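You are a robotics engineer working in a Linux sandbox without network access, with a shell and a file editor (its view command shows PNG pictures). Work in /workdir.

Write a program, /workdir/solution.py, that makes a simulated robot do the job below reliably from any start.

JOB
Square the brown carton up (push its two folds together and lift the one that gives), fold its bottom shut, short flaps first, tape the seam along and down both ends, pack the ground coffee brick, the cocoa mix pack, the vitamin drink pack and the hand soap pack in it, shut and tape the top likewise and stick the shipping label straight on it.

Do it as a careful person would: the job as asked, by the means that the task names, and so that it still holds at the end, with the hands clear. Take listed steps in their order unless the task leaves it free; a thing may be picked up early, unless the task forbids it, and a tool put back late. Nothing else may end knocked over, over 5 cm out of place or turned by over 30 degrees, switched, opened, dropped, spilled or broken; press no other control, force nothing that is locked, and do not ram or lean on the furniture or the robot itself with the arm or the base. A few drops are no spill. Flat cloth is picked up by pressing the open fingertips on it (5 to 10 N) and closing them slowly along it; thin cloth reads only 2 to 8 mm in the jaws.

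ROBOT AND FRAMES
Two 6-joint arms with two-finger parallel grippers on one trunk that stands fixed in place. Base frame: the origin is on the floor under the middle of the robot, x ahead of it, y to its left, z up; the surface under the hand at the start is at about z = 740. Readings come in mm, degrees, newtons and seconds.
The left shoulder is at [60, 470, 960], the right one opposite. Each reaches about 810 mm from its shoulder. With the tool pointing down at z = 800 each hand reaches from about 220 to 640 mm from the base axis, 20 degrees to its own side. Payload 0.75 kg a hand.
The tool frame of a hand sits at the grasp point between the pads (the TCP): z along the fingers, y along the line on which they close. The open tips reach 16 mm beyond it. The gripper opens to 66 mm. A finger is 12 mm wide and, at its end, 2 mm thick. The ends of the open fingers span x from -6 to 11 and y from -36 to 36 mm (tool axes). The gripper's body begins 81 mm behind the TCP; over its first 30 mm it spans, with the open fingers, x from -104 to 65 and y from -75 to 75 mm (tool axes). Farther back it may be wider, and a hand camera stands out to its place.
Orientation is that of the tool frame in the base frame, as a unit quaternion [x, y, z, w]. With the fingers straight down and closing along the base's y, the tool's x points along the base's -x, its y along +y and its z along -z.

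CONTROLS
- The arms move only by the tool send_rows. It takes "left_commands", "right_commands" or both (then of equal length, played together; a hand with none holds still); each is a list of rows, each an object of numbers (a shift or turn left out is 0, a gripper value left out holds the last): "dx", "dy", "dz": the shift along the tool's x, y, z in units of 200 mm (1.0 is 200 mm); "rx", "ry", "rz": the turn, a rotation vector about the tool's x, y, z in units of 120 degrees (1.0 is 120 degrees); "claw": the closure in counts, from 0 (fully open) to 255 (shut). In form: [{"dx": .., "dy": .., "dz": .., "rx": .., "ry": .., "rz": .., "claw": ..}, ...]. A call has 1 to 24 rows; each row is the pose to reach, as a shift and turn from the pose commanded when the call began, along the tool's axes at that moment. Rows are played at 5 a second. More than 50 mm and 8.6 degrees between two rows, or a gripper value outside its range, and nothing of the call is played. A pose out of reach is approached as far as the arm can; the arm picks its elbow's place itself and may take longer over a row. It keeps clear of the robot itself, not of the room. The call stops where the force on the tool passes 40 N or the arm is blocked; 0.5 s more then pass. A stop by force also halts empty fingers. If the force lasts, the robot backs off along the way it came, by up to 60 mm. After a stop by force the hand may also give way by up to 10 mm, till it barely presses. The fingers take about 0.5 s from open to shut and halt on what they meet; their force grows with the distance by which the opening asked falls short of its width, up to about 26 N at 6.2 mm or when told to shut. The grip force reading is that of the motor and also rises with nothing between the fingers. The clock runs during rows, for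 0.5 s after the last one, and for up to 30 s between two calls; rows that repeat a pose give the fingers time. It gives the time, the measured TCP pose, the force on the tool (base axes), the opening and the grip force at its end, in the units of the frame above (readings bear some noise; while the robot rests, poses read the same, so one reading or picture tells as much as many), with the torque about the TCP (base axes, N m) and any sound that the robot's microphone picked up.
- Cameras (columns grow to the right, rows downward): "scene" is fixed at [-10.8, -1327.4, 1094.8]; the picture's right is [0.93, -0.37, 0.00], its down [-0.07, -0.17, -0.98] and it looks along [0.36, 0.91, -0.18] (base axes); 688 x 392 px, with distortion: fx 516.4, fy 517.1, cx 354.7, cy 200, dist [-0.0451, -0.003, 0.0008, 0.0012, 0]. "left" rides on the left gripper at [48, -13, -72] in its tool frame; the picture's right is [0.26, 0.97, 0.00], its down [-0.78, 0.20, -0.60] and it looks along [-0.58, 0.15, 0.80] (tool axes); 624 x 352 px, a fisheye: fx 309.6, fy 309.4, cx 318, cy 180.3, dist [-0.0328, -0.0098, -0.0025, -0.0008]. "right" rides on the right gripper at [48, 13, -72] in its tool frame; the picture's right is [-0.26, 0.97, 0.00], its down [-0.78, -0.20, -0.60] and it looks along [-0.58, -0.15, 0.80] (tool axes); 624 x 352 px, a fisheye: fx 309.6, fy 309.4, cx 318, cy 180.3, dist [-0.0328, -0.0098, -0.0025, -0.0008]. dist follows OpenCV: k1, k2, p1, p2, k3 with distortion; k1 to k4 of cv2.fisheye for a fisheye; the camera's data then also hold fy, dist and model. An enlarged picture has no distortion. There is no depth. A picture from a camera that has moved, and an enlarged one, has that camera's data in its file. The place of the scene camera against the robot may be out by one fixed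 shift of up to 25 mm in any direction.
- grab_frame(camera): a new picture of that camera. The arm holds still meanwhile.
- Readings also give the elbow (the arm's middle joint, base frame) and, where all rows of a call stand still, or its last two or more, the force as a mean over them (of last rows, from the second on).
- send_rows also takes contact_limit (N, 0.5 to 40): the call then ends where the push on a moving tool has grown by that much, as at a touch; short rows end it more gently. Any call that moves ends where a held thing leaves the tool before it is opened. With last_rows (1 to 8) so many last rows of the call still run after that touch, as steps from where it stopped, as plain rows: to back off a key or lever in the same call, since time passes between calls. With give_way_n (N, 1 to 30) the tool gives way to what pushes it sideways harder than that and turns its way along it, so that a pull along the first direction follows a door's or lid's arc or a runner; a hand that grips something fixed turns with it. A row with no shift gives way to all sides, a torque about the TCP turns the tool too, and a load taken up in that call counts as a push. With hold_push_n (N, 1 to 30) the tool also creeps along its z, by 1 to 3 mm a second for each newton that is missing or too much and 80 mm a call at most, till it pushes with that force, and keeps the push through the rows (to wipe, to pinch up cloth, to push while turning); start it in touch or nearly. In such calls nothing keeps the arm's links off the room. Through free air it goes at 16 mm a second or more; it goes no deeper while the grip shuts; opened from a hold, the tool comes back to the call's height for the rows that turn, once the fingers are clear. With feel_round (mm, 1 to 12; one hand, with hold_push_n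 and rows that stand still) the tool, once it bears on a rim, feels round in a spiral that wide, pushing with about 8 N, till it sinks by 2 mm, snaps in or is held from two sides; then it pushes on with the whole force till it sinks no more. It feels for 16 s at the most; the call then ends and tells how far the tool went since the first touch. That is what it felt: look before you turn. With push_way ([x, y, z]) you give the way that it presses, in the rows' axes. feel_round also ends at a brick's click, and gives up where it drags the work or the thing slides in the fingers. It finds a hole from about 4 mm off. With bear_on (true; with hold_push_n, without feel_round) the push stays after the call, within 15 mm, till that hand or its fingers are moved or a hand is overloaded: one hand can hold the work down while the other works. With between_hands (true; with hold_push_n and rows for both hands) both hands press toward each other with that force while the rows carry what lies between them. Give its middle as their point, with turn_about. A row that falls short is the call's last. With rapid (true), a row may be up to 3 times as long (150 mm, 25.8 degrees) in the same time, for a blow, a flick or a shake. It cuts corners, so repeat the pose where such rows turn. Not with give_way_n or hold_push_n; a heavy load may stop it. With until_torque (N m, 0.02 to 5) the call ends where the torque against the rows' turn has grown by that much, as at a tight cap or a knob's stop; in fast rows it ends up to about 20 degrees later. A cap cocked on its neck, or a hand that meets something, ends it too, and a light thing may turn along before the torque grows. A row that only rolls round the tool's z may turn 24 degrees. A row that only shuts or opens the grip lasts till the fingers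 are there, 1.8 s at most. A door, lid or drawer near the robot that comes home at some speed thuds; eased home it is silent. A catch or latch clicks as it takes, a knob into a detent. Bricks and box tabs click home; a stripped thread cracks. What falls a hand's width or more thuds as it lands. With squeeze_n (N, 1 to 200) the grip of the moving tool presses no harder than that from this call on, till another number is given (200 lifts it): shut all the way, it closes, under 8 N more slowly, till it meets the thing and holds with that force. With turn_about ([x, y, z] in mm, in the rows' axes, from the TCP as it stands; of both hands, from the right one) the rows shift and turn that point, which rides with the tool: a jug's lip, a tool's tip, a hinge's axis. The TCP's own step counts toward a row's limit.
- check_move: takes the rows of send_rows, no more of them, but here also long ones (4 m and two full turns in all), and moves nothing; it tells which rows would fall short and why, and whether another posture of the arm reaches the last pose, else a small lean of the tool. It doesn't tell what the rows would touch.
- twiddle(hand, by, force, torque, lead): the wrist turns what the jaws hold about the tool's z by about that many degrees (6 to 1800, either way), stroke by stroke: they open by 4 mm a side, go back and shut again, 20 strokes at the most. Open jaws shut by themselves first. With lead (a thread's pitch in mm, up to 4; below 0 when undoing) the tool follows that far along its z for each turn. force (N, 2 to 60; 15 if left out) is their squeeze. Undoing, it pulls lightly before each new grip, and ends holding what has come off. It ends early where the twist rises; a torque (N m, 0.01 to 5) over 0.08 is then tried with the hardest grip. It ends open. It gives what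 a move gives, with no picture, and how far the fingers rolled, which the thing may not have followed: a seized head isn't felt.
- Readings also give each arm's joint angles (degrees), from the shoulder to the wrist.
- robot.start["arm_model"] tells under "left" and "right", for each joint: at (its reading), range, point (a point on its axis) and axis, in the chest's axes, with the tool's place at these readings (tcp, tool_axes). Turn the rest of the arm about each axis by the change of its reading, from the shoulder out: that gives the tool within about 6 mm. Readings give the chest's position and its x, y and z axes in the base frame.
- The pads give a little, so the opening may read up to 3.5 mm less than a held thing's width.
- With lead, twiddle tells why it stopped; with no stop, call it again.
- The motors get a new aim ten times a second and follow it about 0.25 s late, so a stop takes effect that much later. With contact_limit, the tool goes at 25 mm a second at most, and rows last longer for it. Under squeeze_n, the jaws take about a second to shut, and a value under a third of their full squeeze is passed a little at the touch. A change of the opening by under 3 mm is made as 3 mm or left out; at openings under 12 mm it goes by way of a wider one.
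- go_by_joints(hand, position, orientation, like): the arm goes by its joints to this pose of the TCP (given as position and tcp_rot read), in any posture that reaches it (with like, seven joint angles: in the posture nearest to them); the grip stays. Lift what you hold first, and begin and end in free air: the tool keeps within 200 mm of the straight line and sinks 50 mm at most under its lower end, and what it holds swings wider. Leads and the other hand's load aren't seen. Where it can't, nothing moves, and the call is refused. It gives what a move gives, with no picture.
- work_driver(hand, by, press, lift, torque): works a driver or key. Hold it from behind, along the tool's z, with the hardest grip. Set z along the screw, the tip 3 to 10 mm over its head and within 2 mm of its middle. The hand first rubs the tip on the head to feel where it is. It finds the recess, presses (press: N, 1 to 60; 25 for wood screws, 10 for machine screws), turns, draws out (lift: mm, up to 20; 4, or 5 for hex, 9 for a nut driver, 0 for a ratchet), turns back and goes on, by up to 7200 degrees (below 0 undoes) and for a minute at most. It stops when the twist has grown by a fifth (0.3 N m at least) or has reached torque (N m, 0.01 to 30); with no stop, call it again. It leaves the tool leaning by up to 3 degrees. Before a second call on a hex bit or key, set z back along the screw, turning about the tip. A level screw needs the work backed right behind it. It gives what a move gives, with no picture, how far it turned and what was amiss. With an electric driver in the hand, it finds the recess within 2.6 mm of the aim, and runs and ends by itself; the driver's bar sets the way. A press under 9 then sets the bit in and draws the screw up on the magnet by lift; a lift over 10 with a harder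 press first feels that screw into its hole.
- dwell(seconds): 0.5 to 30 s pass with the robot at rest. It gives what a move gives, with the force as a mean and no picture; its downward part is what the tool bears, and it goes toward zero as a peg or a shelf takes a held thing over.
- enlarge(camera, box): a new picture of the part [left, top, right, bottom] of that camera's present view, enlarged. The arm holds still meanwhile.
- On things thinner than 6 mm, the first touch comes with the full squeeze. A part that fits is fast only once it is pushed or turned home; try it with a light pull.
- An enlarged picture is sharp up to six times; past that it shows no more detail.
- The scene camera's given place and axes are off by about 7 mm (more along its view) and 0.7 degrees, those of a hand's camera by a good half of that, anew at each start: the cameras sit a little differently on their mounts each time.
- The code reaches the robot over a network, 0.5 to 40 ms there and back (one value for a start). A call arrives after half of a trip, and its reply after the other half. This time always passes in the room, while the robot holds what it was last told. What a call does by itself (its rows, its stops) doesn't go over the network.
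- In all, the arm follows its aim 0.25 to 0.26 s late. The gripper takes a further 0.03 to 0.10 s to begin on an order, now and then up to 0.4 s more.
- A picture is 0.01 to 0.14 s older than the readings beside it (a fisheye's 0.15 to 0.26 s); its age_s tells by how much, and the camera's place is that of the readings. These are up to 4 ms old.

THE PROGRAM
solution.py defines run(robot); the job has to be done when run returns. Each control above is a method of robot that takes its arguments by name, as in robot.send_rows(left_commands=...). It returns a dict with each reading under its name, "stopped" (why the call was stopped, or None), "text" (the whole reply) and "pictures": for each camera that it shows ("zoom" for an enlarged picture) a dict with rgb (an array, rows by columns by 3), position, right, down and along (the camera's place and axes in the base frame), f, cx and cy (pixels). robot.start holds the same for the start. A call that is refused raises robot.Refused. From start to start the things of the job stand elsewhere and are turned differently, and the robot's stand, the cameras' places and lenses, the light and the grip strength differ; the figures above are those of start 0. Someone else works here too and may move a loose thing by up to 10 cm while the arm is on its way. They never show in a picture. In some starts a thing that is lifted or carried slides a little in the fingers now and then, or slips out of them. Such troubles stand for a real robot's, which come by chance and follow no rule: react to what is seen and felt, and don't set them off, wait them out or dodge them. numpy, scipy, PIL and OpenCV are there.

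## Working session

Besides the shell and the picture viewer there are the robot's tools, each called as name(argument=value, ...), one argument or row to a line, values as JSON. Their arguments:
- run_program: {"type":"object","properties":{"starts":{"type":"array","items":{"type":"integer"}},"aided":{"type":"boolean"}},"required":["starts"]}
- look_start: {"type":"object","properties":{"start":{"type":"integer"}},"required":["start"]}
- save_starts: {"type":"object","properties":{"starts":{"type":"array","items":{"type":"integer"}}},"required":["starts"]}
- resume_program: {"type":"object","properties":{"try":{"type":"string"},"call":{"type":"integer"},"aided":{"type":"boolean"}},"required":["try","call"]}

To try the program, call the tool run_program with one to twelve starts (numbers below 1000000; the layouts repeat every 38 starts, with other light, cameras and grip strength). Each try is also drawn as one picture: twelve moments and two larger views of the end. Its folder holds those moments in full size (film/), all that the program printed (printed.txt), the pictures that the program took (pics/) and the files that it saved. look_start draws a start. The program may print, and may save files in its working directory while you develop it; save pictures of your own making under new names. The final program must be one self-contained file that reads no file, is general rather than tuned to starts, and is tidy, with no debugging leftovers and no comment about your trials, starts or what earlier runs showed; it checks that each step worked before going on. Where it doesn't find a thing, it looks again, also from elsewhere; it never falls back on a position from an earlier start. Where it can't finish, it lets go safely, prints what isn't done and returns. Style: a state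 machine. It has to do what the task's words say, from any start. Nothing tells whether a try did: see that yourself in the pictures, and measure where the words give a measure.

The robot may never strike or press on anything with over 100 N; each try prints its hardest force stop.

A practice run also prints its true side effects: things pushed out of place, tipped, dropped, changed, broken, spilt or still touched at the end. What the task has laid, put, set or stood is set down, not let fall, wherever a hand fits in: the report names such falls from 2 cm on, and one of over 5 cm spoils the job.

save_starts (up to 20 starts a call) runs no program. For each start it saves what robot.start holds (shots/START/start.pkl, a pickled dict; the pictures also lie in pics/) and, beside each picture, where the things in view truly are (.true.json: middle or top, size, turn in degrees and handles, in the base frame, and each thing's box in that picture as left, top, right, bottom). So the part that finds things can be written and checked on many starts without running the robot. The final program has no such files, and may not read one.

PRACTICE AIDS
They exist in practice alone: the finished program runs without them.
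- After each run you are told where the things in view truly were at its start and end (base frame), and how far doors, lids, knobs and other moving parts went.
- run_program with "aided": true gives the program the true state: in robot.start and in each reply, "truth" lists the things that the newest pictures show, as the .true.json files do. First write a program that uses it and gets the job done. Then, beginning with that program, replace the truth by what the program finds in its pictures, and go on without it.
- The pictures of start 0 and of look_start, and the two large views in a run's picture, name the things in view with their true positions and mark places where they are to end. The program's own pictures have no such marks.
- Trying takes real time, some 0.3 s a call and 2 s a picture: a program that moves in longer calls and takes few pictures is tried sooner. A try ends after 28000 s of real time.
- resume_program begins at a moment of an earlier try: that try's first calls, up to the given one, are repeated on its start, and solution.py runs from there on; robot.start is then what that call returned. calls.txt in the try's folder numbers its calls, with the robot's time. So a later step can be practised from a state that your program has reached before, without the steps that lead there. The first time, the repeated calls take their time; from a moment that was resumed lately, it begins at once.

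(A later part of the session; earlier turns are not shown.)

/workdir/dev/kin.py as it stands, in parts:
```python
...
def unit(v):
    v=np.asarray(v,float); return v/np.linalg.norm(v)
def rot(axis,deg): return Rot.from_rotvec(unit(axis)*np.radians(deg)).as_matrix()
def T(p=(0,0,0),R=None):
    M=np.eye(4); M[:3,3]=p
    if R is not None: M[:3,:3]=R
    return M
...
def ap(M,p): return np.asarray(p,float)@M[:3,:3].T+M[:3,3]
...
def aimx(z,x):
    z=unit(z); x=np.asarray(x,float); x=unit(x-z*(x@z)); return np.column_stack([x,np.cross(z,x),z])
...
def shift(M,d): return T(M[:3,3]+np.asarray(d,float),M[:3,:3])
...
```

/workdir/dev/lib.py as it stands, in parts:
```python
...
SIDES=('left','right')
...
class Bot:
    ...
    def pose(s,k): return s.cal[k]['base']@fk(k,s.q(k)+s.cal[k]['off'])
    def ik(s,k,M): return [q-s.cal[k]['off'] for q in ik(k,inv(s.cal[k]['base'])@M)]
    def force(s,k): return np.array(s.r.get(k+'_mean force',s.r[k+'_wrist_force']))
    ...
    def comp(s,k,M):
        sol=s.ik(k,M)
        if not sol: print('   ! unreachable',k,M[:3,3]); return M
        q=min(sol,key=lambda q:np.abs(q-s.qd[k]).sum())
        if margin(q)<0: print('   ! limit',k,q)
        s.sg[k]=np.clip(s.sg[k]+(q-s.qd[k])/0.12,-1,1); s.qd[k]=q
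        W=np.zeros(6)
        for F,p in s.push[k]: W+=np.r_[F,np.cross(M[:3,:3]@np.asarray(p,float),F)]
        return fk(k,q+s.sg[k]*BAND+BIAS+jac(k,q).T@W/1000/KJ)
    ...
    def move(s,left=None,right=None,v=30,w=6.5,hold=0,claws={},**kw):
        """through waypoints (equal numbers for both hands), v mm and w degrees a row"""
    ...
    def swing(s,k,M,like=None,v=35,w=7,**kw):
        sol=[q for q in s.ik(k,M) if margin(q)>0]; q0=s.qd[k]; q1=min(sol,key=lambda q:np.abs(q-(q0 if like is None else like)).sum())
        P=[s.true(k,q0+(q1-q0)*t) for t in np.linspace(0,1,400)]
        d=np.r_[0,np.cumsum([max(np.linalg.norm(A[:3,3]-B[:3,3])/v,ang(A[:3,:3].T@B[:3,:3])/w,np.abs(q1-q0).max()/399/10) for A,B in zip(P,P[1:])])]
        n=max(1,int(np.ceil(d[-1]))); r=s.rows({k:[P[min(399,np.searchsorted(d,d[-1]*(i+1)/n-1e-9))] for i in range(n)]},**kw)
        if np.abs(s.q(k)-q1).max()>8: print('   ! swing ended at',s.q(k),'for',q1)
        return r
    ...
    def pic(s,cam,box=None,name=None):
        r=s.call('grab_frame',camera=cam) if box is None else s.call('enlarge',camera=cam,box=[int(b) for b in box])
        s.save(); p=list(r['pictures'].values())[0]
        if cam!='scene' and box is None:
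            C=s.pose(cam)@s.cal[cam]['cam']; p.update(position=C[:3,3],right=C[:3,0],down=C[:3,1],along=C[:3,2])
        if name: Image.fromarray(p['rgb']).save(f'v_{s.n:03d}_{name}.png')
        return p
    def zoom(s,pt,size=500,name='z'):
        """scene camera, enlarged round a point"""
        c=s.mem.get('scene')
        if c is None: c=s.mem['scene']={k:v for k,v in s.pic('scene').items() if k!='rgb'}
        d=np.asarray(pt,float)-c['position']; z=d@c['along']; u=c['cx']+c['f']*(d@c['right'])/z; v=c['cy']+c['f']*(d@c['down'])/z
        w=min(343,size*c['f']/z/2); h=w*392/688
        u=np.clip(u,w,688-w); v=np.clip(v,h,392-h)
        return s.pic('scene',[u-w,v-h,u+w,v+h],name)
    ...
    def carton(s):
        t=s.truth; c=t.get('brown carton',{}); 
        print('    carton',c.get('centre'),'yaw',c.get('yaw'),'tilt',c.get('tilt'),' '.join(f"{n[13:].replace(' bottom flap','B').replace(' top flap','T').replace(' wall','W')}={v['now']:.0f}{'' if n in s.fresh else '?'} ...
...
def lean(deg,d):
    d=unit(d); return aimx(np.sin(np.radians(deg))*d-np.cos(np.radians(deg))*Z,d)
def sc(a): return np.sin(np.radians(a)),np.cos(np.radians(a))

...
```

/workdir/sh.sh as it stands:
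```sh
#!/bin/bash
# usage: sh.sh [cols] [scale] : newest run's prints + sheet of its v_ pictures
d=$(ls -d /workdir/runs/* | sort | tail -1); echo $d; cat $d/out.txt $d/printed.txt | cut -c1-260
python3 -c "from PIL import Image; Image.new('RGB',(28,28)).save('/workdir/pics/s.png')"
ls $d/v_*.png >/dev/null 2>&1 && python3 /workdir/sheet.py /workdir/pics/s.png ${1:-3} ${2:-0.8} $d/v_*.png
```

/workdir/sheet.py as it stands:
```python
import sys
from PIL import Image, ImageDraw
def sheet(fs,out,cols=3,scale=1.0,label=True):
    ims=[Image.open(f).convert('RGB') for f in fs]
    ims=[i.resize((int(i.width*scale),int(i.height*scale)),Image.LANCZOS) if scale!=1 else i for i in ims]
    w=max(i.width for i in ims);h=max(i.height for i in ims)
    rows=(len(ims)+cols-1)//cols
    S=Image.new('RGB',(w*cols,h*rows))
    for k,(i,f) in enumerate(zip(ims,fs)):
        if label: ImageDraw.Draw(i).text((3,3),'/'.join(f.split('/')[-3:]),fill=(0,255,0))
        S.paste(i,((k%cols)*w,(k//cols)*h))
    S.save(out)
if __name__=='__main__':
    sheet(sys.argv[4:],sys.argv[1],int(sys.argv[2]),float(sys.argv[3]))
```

View /workdir/pics/s.png

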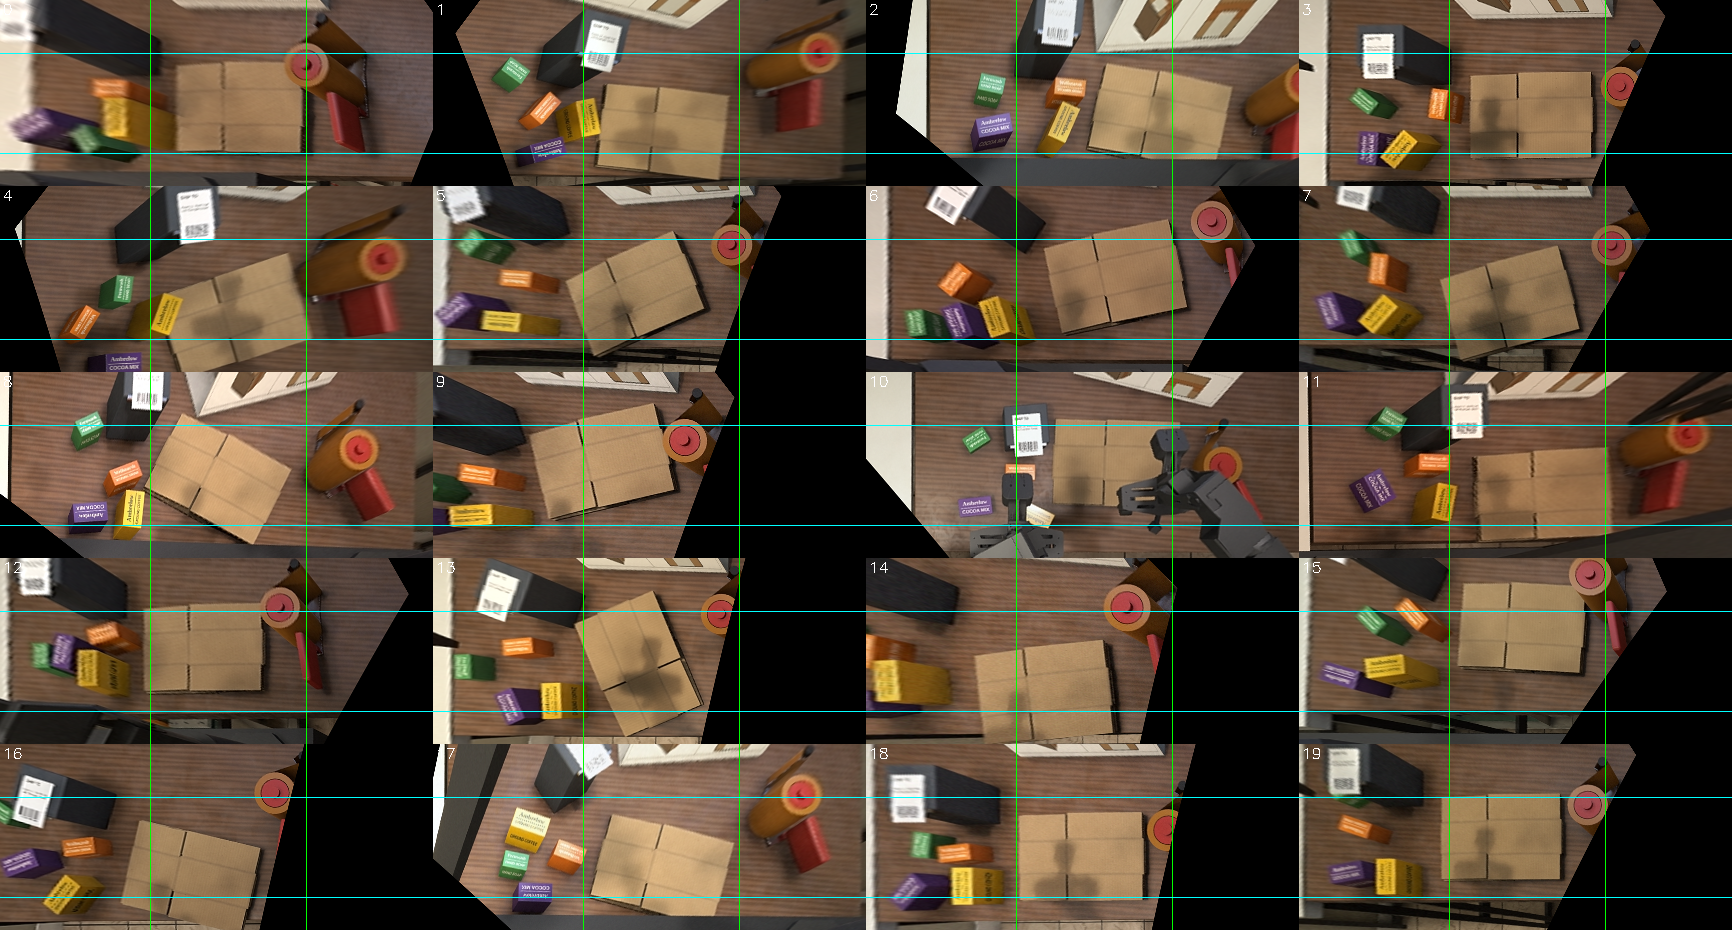

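```bash
cd /workdir; cat >> dev/lib.py <<'E'
TIP=np.array([6,0,16.]); END=np.array([0,0,16.])
def tip(p,R,t=TIP): return T(np.asarray(p,float)-R@t,R)
def st(b,tag,cam='scene'):
    b.pic(cam); print(b.n,tag,*[f"{k[0]} tip {ap(b.pose(k),END)} F {b.force(k)}" for k in SIDES]); b.carton()
E
cat > dev/exp.py <<'E'
from lib import *
def run(robot):
    b=Bot(robot,cal=18,resume=('020_start18',21)); b.verb=160; x=422
    def corner(th,l,dy): s,c=sc(th); return tip([x,dy-245-150*c-3*s,743.5+150*s],lean(l,Y),np.array([8,0,4.]))
    def left(h,l,th,dy): return tip([x,dy-22-h/np.tan(np.radians(th)),742+h],lean(l,-Y))
    for th,l,h,ll,dy in ((60,5,5,25,-30),(72,-10,10,33,-65),(82,-20,20,42,-65),(92,-22,32,48,-65)):
        b.move(left=left(h,ll,th,dy),right=corner(th,l,dy),v=8)
    st(b,'92')
    b.move(left=shift(b.des['left'],[0,40,20]),right=corner(100,-22,dy),v=8); st(b,'100')
    c=b.truth['brown carton']['centre']; th=b.truth['brown carton left wall']['now']
    def top(th,dz=0): s,k=sc(th); return tip([c[0],c[1]+30-150*k,747+150*s+dz],lean(25,-Y),np.array([-6,0,16.]))
    b.move(left=[shift(b.des['left'],[0,20,140]),top(th,25)]); b.move(left=top(th,0),v=6)
    b.push['left']=[(np.array([0,0,-4.]),END)]
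    b.move(left=top(th,0)); b.move(right=shift(b.des['right'],[0,-30,30])); st(b,'handed')
    for t in (110,120,130,137,142):
        b.move(left=top(t),v=6); st(b,f'over {t}')
    b.zoom([420,-150,830],600)
    b.move(left=[top(t) for t in (130,120,110,100,90,85)],v=8); b.push['left']=[]; b.move(left=top(85,30),v=8); st(b,'free')
    b.zoom([420,-150,830],600)
E
```

```text
(no output)
```

resume_program(
  try="020_start18",
  call=21,
  aided=true,
)

```text
start 18: the program ran to its end; ended at 48 s after 27 calls; force stops 0; side effects: none; picture: runs/023_start18/film.png
truly, at the start (base frame, mm): brown carton middle [420.0, -135.0, 742.0], turned -90.0 degrees; ground coffee brick middle [335.0, 60.0, 760.0], turned 0.0 degrees; brown carton inside top [375.0, -135.0, 818.0], turned -90.0 degrees; cocoa mix pack middle [321.0, 220.0, 758.0], turned 137.0 degrees; vitamin drink pack middle [428.0, 107.0, 755.0], turned -84.0 degrees; hand soap pack middle [451.0, 198.0, 755.0], turned 174.0 degrees; shipping label middle [545.0, 100.0, 815.0], turned -90.0 degrees; brown carton front bottom flap middle [331.0, -135.0, 742.0], turned to 0.0 degrees (shut 90.0, open 0.0); brown carton left bottom flap middle [335.0, -100.0, 748.0], turned to 0.0 degrees (shut 90.0, open 0.0); label feeder middle [571.0, 100.0, 777.0], turned -90.0 degrees; brown carton left wall middle [420.0, -100.0, 748.0], turned to 2.0 degrees (shut 90.0, open 0.0); brown carton back bottom flap middle [331.0, -285.0, 751.0], turned to 0.0 degrees (shut 90.0, open 0.0); brown carton back wall middle [420.0, -285.0, 751.0], turned to 178.0 degrees (shut 90.0, open 0.0); brown carton right bottom flap middle [335.0, -320.0, 744.0], turned to -0.0 degrees (shut 90.0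, open 0.0); brown carton left top flap middle [505.0, -100.0, 748.0], turned to 0.0 degrees (shut 90.0, open 0.0); brown carton front top flap middle [509.0, -135.0, 742.0], turned to 0.0 degrees (shut 90.0, open 0.0)
truly, at the end (base frame, mm): brown carton middle [422.0, -239.0, 742.0], turned -88.0 degrees; ground coffee brick middle [335.0, 60.0, 760.0], turned 0.0 degrees; brown carton inside top [378.0, -241.0, 818.0], turned -88.0 degrees; cocoa mix pack middle [321.0, 220.0, 758.0], turned 137.0 degrees; vitamin drink pack middle [419.0, 130.0, 755.0], turned -85.0 degrees; shipping label middle [545.0, 100.0, 815.0], turned -90.0 degrees; brown carton back wall middle [423.0, -247.0, 895.0], turned to 93.1 degrees (shut 90.0, open 0.0); brown carton left wall middle [419.0, -132.0, 819.0], turned to 86.9 degrees (shut 90.0, open 0.0); brown carton right wall middle [425.0, -355.0, 818.0], turned to 86.9 degrees (shut 90.0, open 0.0); brown carton back bottom flap middle [334.0, -250.0, 895.0], turned to 0.1 degrees (shut 90.0, open 0.0); brown carton left top flap middle [504.0, -129.0, 819.0], turned to -0.0 degrees (shut 90.0, open 0.0); brown carton back top flap middle [511.0, -245.0, 895.0], turned to 0.1 degrees (shut 90.0, open 0.0); brown carton left bottom flap middle [335.0, -134.0, 819.0], turned to -0.0 degrees (shut 90.0, open 0.0); brown carton right bottom flap middle [341.0, -357.0, 818.0], turned to -0.0 degrees (shut 90.0, open 0.0); brown carton right top flap middle [510.0, -353.0, 818.0], turned to -0.0 degrees (shut 90.0, open 0.0); brown carton front bottom flap middle [334.0, -242.0, 742.0], turned to 0.1 degrees (shut 90.0, open 0.0)
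truly, parts that move: brown carton front bottom flap turns from 90 (shut) to 0 (open) degrees: 0 at the start, 0 to 0.1 on the way, 0.1 at the end; brown carton left bottom flap turns from 90 (shut) to 0 (open) degrees: 0 at the start, 0 to 0 on the way, -0 at the end; brown carton left wall turns from 90 (shut) to 0 (open) degrees: 2 at the start, 2 to 134.9 on the way, 86.9 at the end; brown carton back bottom flap turns from 90 (shut) to 0 (open) degrees: 0 at the start, 0 to 0.1 on the way, 0.1 at the end; brown carton back wall turns from 90 (shut) to 0 (open) degrees: 178 at the start, 45.1 to 178 on the way, 93.1 at the end; brown carton right bottom flap turns from 90 (shut) to 0 (open) degrees: -0 at the start, -0 to -0 on the way, -0 at the end; brown carton left top flap turns from 90 (shut) to 0 (open) degrees: 0 at the start, 0 to 0 on the way, -0 at the end; brown carton front top flap turns from 90 (shut) to 0 (open) degrees: 0 at the start, 0 to 0.1 on the way, 0.1 at the end
```

```bash
cd /workdir; ./sh.sh 3 0.7
```

```text
/workdir/runs/023_start18
26 92 l tip [428.6 -80.1 769.9] F [ 6.1 -3.3  4.2] r tip [ 427.1 -321.6  889.8] F [-3.4 -4.1  8.8]
    carton [428.0, -196.0, 759.0] yaw -90.0 tilt 9 backB=0 backT=0 backW=82 frontB=0 frontT=0 leftB=0 leftT=0 leftW=98 rightB=-0 rightT=-0 rightW=98
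28 100 l tip [420.  -39.2 775.2] F [ 4.8 -3.6 -2.5] r tip [ 426.5 -297.1  885.3] F [-2.6 -3.   5.9]
    carton [427.0, -197.0, 742.0] yaw -90.0 tilt 0 backB=0 backT=0 backW=80 frontB=0 frontT=0 leftB=0 leftT=0 leftW=100 rightB=-0 rightT=-0 rightW=100
   ! unreachable left [ 426.  -112.9  937.3]
   ! unreachable left [ 427.  -138.6  936.6]
   ! 29 ['left hand out of reach, approached as far as the arm can: row 9 (row 9: the arm is stretched; short by 16.0 mm and 4.0 degrees)']
   ! unreachable left [ 427.  -138.6  931.6]
   ! unreachable left [ 427.  -138.6  926.6]
   ! unreachable left [ 427.  -138.6  921.6]
   ! unreachable left [ 427.  -138.6  916.6]
   ! unreachable left [ 427.  -138.6  911.6]
   ! unreachable left [ 427.  -138.6  911.6]
33 handed l tip [ 429.3 -110.3  894.6] F [ 4.3 -3.4  7.5] r tip [ 422.8 -329.1  908.4] F [4.5 1.9 0.2]
    carton [427.0, -197.0, 742.0] yaw -90.0 tilt 0 backB=0 backT=0 backW=80 frontB=0 frontT=0 leftB=0 leftT=0 leftW=100 rightB=-0 rightT=-0 rightW=100
   ! unreachable left [ 427.  -133.8  910.3]
   ! unreachable left [ 427.  -128.9  908.9]
   ! unreachable left [ 427.  -124.1  907.6]
   ! unreachable left [ 427.  -119.2  906.3]
   ! unreachable left [ 427.  -114.4  905. ]
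35 over 110 l tip [428.6 -87.5 888.6] F [ 6.3 -4.1 10.2] r tip [ 422.3 -329.4  908. ] F [ 2.8  2.4 -0.5]
    carton [427.0, -197.0, 742.0] yaw -90.0 tilt 0 backB=0 backT=0 backW=71 frontB=0 frontT=0 leftB=0 leftT=0 leftW=109 rightB=-0 rightT=-0 rightW=109
   ! unreachable left [ 427.  -109.6  902.8]
   ! unreachable left [ 427.  -104.9  900.6]
   ! unreachable left [ 427.  -100.2  898.4]
   ! unreachable left [427.  -95.4 896.2]
   ! unreachable left [427.  -90.7 893.9]
37 over 120 l tip [429.2 -65.9 879.9] F [ 3.9 -0.8 13.3] r tip [ 422.1 -329.5  908.8] F [ 3.3  2.5 -0.5]
    carton [427.0, -197.0, 742.0] yaw -90.0 tilt 0 backB=0 backT=0 backW=62 frontB=0 frontT=0 leftB=0 leftT=0 leftW=118 rightB=-0 rightT=-0 rightW=118
39 over 130 l tip [419.  -40.4 834.9] F [ 6.  -4.8  0.1] r tip [ 421.6 -329.8  908.3] F [ 2.8  1.7 -0.6]
    carton [422.0, -230.0, 769.0] yaw -89.0 tilt 14 backB=0 backT=0 backW=45 frontB=0? frontT=0? leftB=0 leftT=0 leftW=135 rightB=-0 rightT=-0 rightW=135
41 over 137 l tip [417.4 -29.3 821.4] F [ 5.5 -4.1 -0.7] r tip [ 421.6 -329.8  908.3] F [ 2.7  2.3 -0.4]
    carton [422.0, -227.0, 785.0] yaw -88.0 tilt 23 backB=0 backT=0 backW=46 frontB=0? frontT=0? leftB=0 leftT=0 leftW=134 rightB=-0 rightT=-0 rightW=134
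43 over 142 l tip [416.  -22.  810.7] F [ 4.6 -4.4 -0.5] r tip [ 421.7 -329.8  909. ] F [ 1.9  1.6 -0.7]
    carton [423.0, -221.0, 800.0] yaw -88.0 tilt 32 backB=0 backT=0 backW=48 frontB=0 frontT=0 leftB=0 leftT=0 leftW=132 rightB=-0 rightT=-0 rightW=132
   ! unreachable left [427.  -90.7 893.9]
   ! unreachable left [427.  -96.6 896.7]
   ! unreachable left [ 427.  -102.5  899.5]
   ! unreachable left [ 427.  -108.4  902.2]
   ! unreachable left [ 427.  -114.4  905. ]
   ! unreachable left [ 427.  -120.7  906.7]
   ! unreachable left [ 427.  -127.   908.4]
   ! unreachable left [ 427.  -133.3  910.1]
   ! unreachable left [ 427.  -139.6  911.8]
   ! unreachable left [ 427.  -146.1  912.3]
   ! unreachable left [ 427.  -152.7  912.9]
   ! unreachable left [ 427.  -159.2  913.5]
   ! unreachable left [ 427.  -165.7  914. ]
   ! unreachable left [ 427.  -172.2  913.8]
   ! unreachable left [ 427.  -178.7  913.5]
   ! 45 ['left hand out of reach, approached as far as the arm can: row 17 (row 17: the arm is stretched; short by 3.0 mm and 0.0 degrees)']
   ! unreachable left [ 427.  -178.7  921. ]
   ! unreachable left [ 427.  -178.7  928.5]
   ! unreachable left [ 427.  -178.7  936. ]
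   ! unreachable left [ 427.  -178.7  943.5]
   ! 46 ['left hand out of reach, approached as far as the arm can: row 4 (row 4: the arm is stretched; short by 9.0 mm and 0.0 degrees)']
47 free l tip [ 424.7 -109.7  889.4] F [ 1.2 -1.7 -2.2] r tip [ 421.5 -330.7  909.3] F [ 2.4  0.3 -1. ]
    carton [422.0, -239.0, 742.0] yaw -88.0 tilt 0 backB=0 backT=0 backW=92 frontB=0? frontT=0? leftB=-0 leftT=-0 leftW=88 rightB=-0 rightT=-0 rightW=88
```

```bash
cd /workdir
sed -i "s/if not sol: print('   ! unreachable',k,M\[:3,3\]); return M/if not sol: s.bad=s.__dict__.get('bad',0)+1; s.bad%10==1 and print('   ! unreachable',k,M[:3,3]); return M/" dev/lib.py
cat >> dev/lib.py <<'E'
def clamp(c,e,r,half,p=35):
    s,k=sc(p); e=unit(e); r=unit(r); return tip(np.asarray(c,float)+e*half,aimx(-(k*e+s*r),-r),np.array([-6,0,16.]))
E
cat > dev/exp.py <<'E'
from lib import *
def run(robot):
    b=Bot(robot,cal=18,resume=('023_start18',47)); b.verb=160
    c=np.array([422,-243,819.]); e=rot(Z,2)@Y
    def both(c,e,phi,half): r=rot(e,phi)@Z; return dict(left=clamp(c,e,r,half),right=clamp(c,-e,r,half))
    def seq(L): return {k:[d[k] for d in L] for k in SIDES}
    b.move(left=shift(b.des['left'],[0,80,40]),right=shift(b.des['right'],[0,-50,30]))
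    P=both(c,e,-60,140); print(b.ik('left',P['left']),b.ik('right',P['right']))
    for k in SIDES: b.swing(k,shift(P[k],[0,0,60]),claws={k:50})
    b.move(**P); b.move(**both(c,e,-60,116),v=8); st(b,'near'); b.zoom(c,700)
    b.push=dict(left=[(-6*e,END)],right=[(6*e,END)])
    b.move(**both(c,e,-60,113),hold=1); st(b,'clamp')
    c2=np.array([400,-170,900.])
    b.move(**seq([both(c+[0,0,15],e,-60,113),both(c2,Y,-60,113)]),v=15); st(b,'lifted')
    b.move(**seq([both(c2,Y,a,113) for a in range(-55,31,5)])); st(b,'turned'); b.zoom(c2,700)
    c2[2]=866; b.move(**both(c2,Y,30,113),v=6); st(b,'down')
    b.push=dict(left=[],right=[]); b.move(**both(c2,Y,30,140),v=6); st(b,'free'); b.zoom(c2,700)
    print({k:v for k,v in b.truth.items() if k in b.fresh and 'carton' in k})
E
```

```text
(no output)
```

resume_program(
  try="023_start18",
  call=47,
  aided=true,
)

```text
start 18: the program ran to its end; ended at 72 s after 20 calls; force stops 0; side effects: none; picture: runs/024_start18/film.png
truly, at the start (base frame, mm): brown carton middle [420.0, -135.0, 742.0], turned -90.0 degrees; ground coffee brick middle [335.0, 60.0, 760.0], turned 0.0 degrees; brown carton inside top [375.0, -135.0, 818.0], turned -90.0 degrees; cocoa mix pack middle [321.0, 220.0, 758.0], turned 137.0 degrees; vitamin drink pack middle [428.0, 107.0, 755.0], turned -84.0 degrees; hand soap pack middle [451.0, 198.0, 755.0], turned 174.0 degrees; shipping label middle [545.0, 100.0, 815.0], turned -90.0 degrees; brown carton front bottom flap middle [331.0, -135.0, 742.0], turned to 0.0 degrees (shut 90.0, open 0.0); brown carton left bottom flap middle [335.0, -100.0, 748.0], turned to 0.0 degrees (shut 90.0, open 0.0); label feeder middle [571.0, 100.0, 777.0], turned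 -90.0 degrees; brown carton left wall middle [420.0, -100.0, 748.0], turned to 2.0 degrees (shut 90.0, open 0.0); brown carton back bottom flap middle [331.0, -285.0, 751.0], turned to 0.0 degrees (shut 90.0, open 0.0); brown carton back wall middle [420.0, -285.0, 751.0], turned to 178.0 degrees (shut 90.0, open 0.0); brown carton right bottom flap middle [335.0, -320.0, 744.0], turned to -0.0 degrees (shut 90.0, open 0.0); brown carton left top flap middle [505.0, -100.0, 748.0], turned to 0.0 degrees (shut 90.0, open 0.0); brown carton front top flap middle [509.0, -135.0, 742.0], turned to 0.0 degrees (shut 90.0, open 0.0)
truly, at the end (base frame, mm): brown carton middle [429.0, -172.0, 742.0], turned -89.0 degrees; ground coffee brick middle [335.0, 60.0, 760.0], turned 0.0 degrees; cocoa mix pack middle [321.0, 220.0, 758.0], turned 137.0 degrees; vitamin drink pack middle [419.0, 130.0, 755.0], turned -85.0 degrees; brown carton right wall middle [432.0, -290.0, 818.0], turned to 85.2 degrees (shut 90.0, open 0.0); brown carton left wall middle [427.0, -66.0, 819.0], turned to 85.2 degrees (shut 90.0, open 0.0); brown carton right bottom flap middle [347.0, -292.0, 818.0], turned to -0.4 degrees (shut 90.0, open 0.0); brown carton left bottom flap middle [342.0, -68.0, 819.0], turned to 0.1 degrees (shut 90.0, open 0.0); brown carton right top flap middle [517.0, -288.0, 818.0], turned to -0.0 degrees (shut 90.0, open 0.0); brown carton left top flap middle [511.0, -64.0, 819.0], turned to -0.0 degrees (shut 90.0, open 0.0); brown carton back wall middle [430.0, -184.0, 895.0], turned to 94.8 degrees (shut 90.0, open 0.0); brown carton back bottom flap middle [341.0, -186.0, 894.0], turned to 1.5 degrees (shut 90.0, open 0.0); brown carton back top flap middle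 [518.0, -182.0, 895.0], turned to 0.1 degrees (shut 90.0, open 0.0); label feeder middle [571.0, 100.0, 777.0], turned -90.0 degrees; red tape gun middle [439.0, -526.0, 769.0], turned 10.0 degrees; brown carton front bottom flap middle [340.0, -174.0, 743.0], turned to 1.2 degrees (shut 90.0, open 0.0)
truly, parts that move: brown carton front bottom flap turns from 90 (shut) to 0 (open) degrees: 0 at the start, 0 to 1.3 on the way, 1.2 at the end; brown carton left bottom flap turns from 90 (shut) to 0 (open) degrees: 0 at the start, 0 to 0.1 on the way, 0.1 at the end; brown carton left wall turns from 90 (shut) to 0 (open) degrees: 2 at the start, 2 to 134.9 on the way, 85.2 at the end; brown carton back bottom flap turns from 90 (shut) to 0 (open) degrees: 0 at the start, 0 to 1.6 on the way, 1.5 at the end; brown carton back wall turns from 90 (shut) to 0 (open) degrees: 178 at the start, 45.1 to 178 on the way, 94.8 at the end; brown carton right bottom flap turns from 90 (shut) to 0 (open) degrees: -0 at the start, -0.4 to -0 on the way, -0.4 at the end; brown carton left top flap turns from 90 (shut) to 0 (open) degrees: 0 at the start, 0 to 0 on the way, -0 at the end; brown carton front top flap turns from 90 (shut) to 0 (open) degrees: 0 at the start, 0 to 0.1 on the way, 0.1 at the end
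```

```bash
cd /workdir; ./sh.sh 3 0.7
```

```text
/workdir/runs/024_start18
   ! unreachable left [ 427.  -152.1  956.8]
[array([  57.4,   50.1,   88.9, -175.3,   32.3,  114.9]), array([ 57.4,  50.1,  88.9,   4.7, -33. , -65.1])] [array([-20.1,  35.5, 130.1,  98.8,  74.9, 130. ]), array([-20.1,  35.5, 130.1, -81.2, -68.3, -50. ])]
   ! 50 ['left hand out of reach, approached as far as the arm can: row 8 (row 8: joint 4 at its end (1 is at the shoulder); short by 16.0 mm and 7.0 degrees)']
   ! swing ended at [  52.7   41.2  104.6 -175.    47.9  131.2] for [  57.4   41.9   90.8 -174.9   26.   114.4]
   ! limit left [  57.4   45.9   90.2 -175.1   29.3  114.7]
   ! limit left [  57.4   50.1   88.9 -175.3   32.3  114.9]
54 near l tip [440.6 -74.5 824.7] F [-2.3  4.2  2.4] r tip [ 432.5 -359.2  814.1] F [ 2.4 -1.8 -3.3]
    carton [440.0, -234.0, 742.0] yaw -82.0 tilt 0 backB=2 backT=0 backW=95 frontB=1? frontT=0? leftB=0 leftT=-0 leftW=85 rightB=-0 rightT=-0 rightW=85
57 clamp l tip [436.2 -82.9 830.3] F [-2.3  4.6  1.7] r tip [ 427.8 -350.1  813.7] F [ 2.4 -1.8 -3. ]
    carton [437.0, -225.0, 742.0] yaw -83.0 tilt 0 backB=2 backT=0 backW=94 frontB=1? frontT=0? leftB=0 leftT=-0 leftW=86 rightB=-0 rightT=-0 rightW=86
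   ! limit left [  58.    45.7   89.4 -175.    28.4  114.6]
   ! limit left [  57.4   43.1   92.6 -176.7   29.   115.8]
   ! limit left [ 56.9  40.5  95.7 181.7  29.5 117. ]
   ! limit left [ 56.3  37.9  98.7 180.   29.8 118.2]
   ! limit left [ 55.7  35.3 101.5 178.3  30.1 119.4]
   ! limit left [ 55.   32.8 104.1 176.6  30.2 120.6]
   ! 58 ['left hand out of reach, approached as far as the arm can: row 6 (row 6: joint 4 at its end (1 is at the shoulder); short by 7.0 mm and 1.0 degrees)']
59 lifted l tip [423.8 -16.3 868.2] F [ 2.4 -3.2 -3.2] r tip [ 409.2 -298.1  877.5] F [ 3.7 -0.9 -3.1]
    carton [429.0, -173.0, 742.0] yaw -89.0 tilt 0 backB=2 backT=0 backW=94 frontB=1 frontT=0? leftB=0 leftT=-0 leftW=86 rightB=-0 rightT=-0 rightW=86
   ! limit right [  -0.    10.2  135.    94.3   57.9 -180.8]
   ! 60 ['left hand out of reach, approached as far as the arm can: row 1 (row 1: joint 4 at its end (1 is at the shoulder); short by 5.0 mm and 3.0 degrees)']
61 turned l tip [424.1 -16.8 871.1] F [ 0.1 -1.9 -2.9] r tip [ 409.3 -297.9  878.9] F [-1.3 -0.9 -2. ]
    carton [429.0, -173.0, 742.0] yaw -89.0 tilt 0 backB=2 backT=0 backW=94 frontB=1 frontT=0? leftB=0 leftT=-0 leftW=86 rightB=-0 rightT=-0 rightW=86
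   ! 63 ['left hand out of reach, approached as far as the arm can: row 3 (row 3: joint 4 at its end (1 is at the shoulder); short by 8.0 mm and 1.0 degrees)']
64 down l tip [438.8 -12.3 878.2] F [-2.6  1.   0.4] r tip [ 432.9 -297.5  884.6] F [-3.2 -0.6  0.7]
    carton [429.0, -172.0, 742.0] yaw -89.0 tilt 0 backB=2 backT=0 backW=95 frontB=1 frontT=0 leftB=0 leftT=-0 leftW=85 rightB=-0 rightT=-0 rightW=85
66 free l tip [416.4  11.7 867.4] F [ 2.2 -3.6 -3.4] r tip [ 432.2 -330.6  882.8] F [ 0.8  0.9 -0.7]
    carton [429.0, -172.0, 742.0] yaw -89.0 tilt 0 backB=2 backT=0 backW=95 frontB=1 frontT=0? leftB=0 leftT=-0 leftW=85 rightB=-0 rightT=-0 rightW=85
{'brown carton': {'name': 'brown carton', 'centre': [429.0, -172.0, 742.0], 'size': [220.0, 101.0, 4.0], 'yaw': -89.0, 'tilt': 0, 'foot_top_z': [740.0, 743.0]}, 'brown carton front bottom flap': {'name': 'brown carton front bottom flap', 'centre': [340.0, -174
```

View /workdir/pics/s.png

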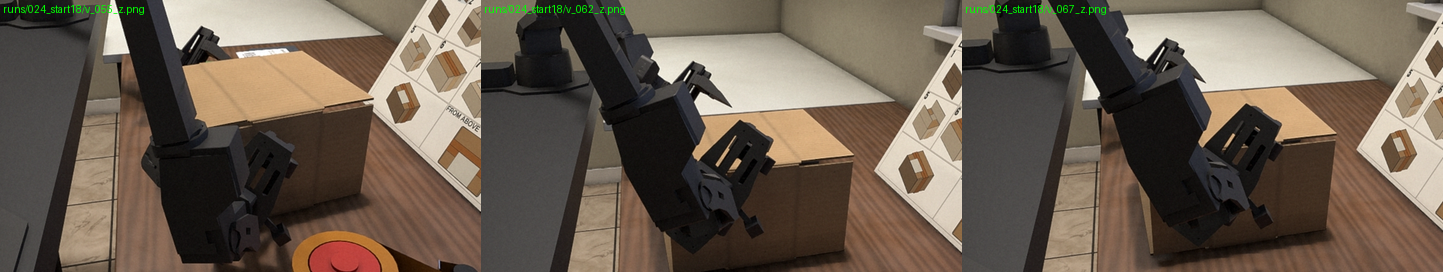

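```bash
cd /workdir; ls; wc -l dev/*.py an/*.py
```

```text
an
dev
pics
runs
sh.sh
sheet.py
shots
showtrue.py
solution.py
start0
   47 dev/cam.py
   18 dev/exp.py
   18 dev/fitcam.py
   66 dev/kin.py
  182 dev/lib.py
   54 an/cal1.py
   30 an/cal2.py
   19 an/cal3.py
  434 total
```

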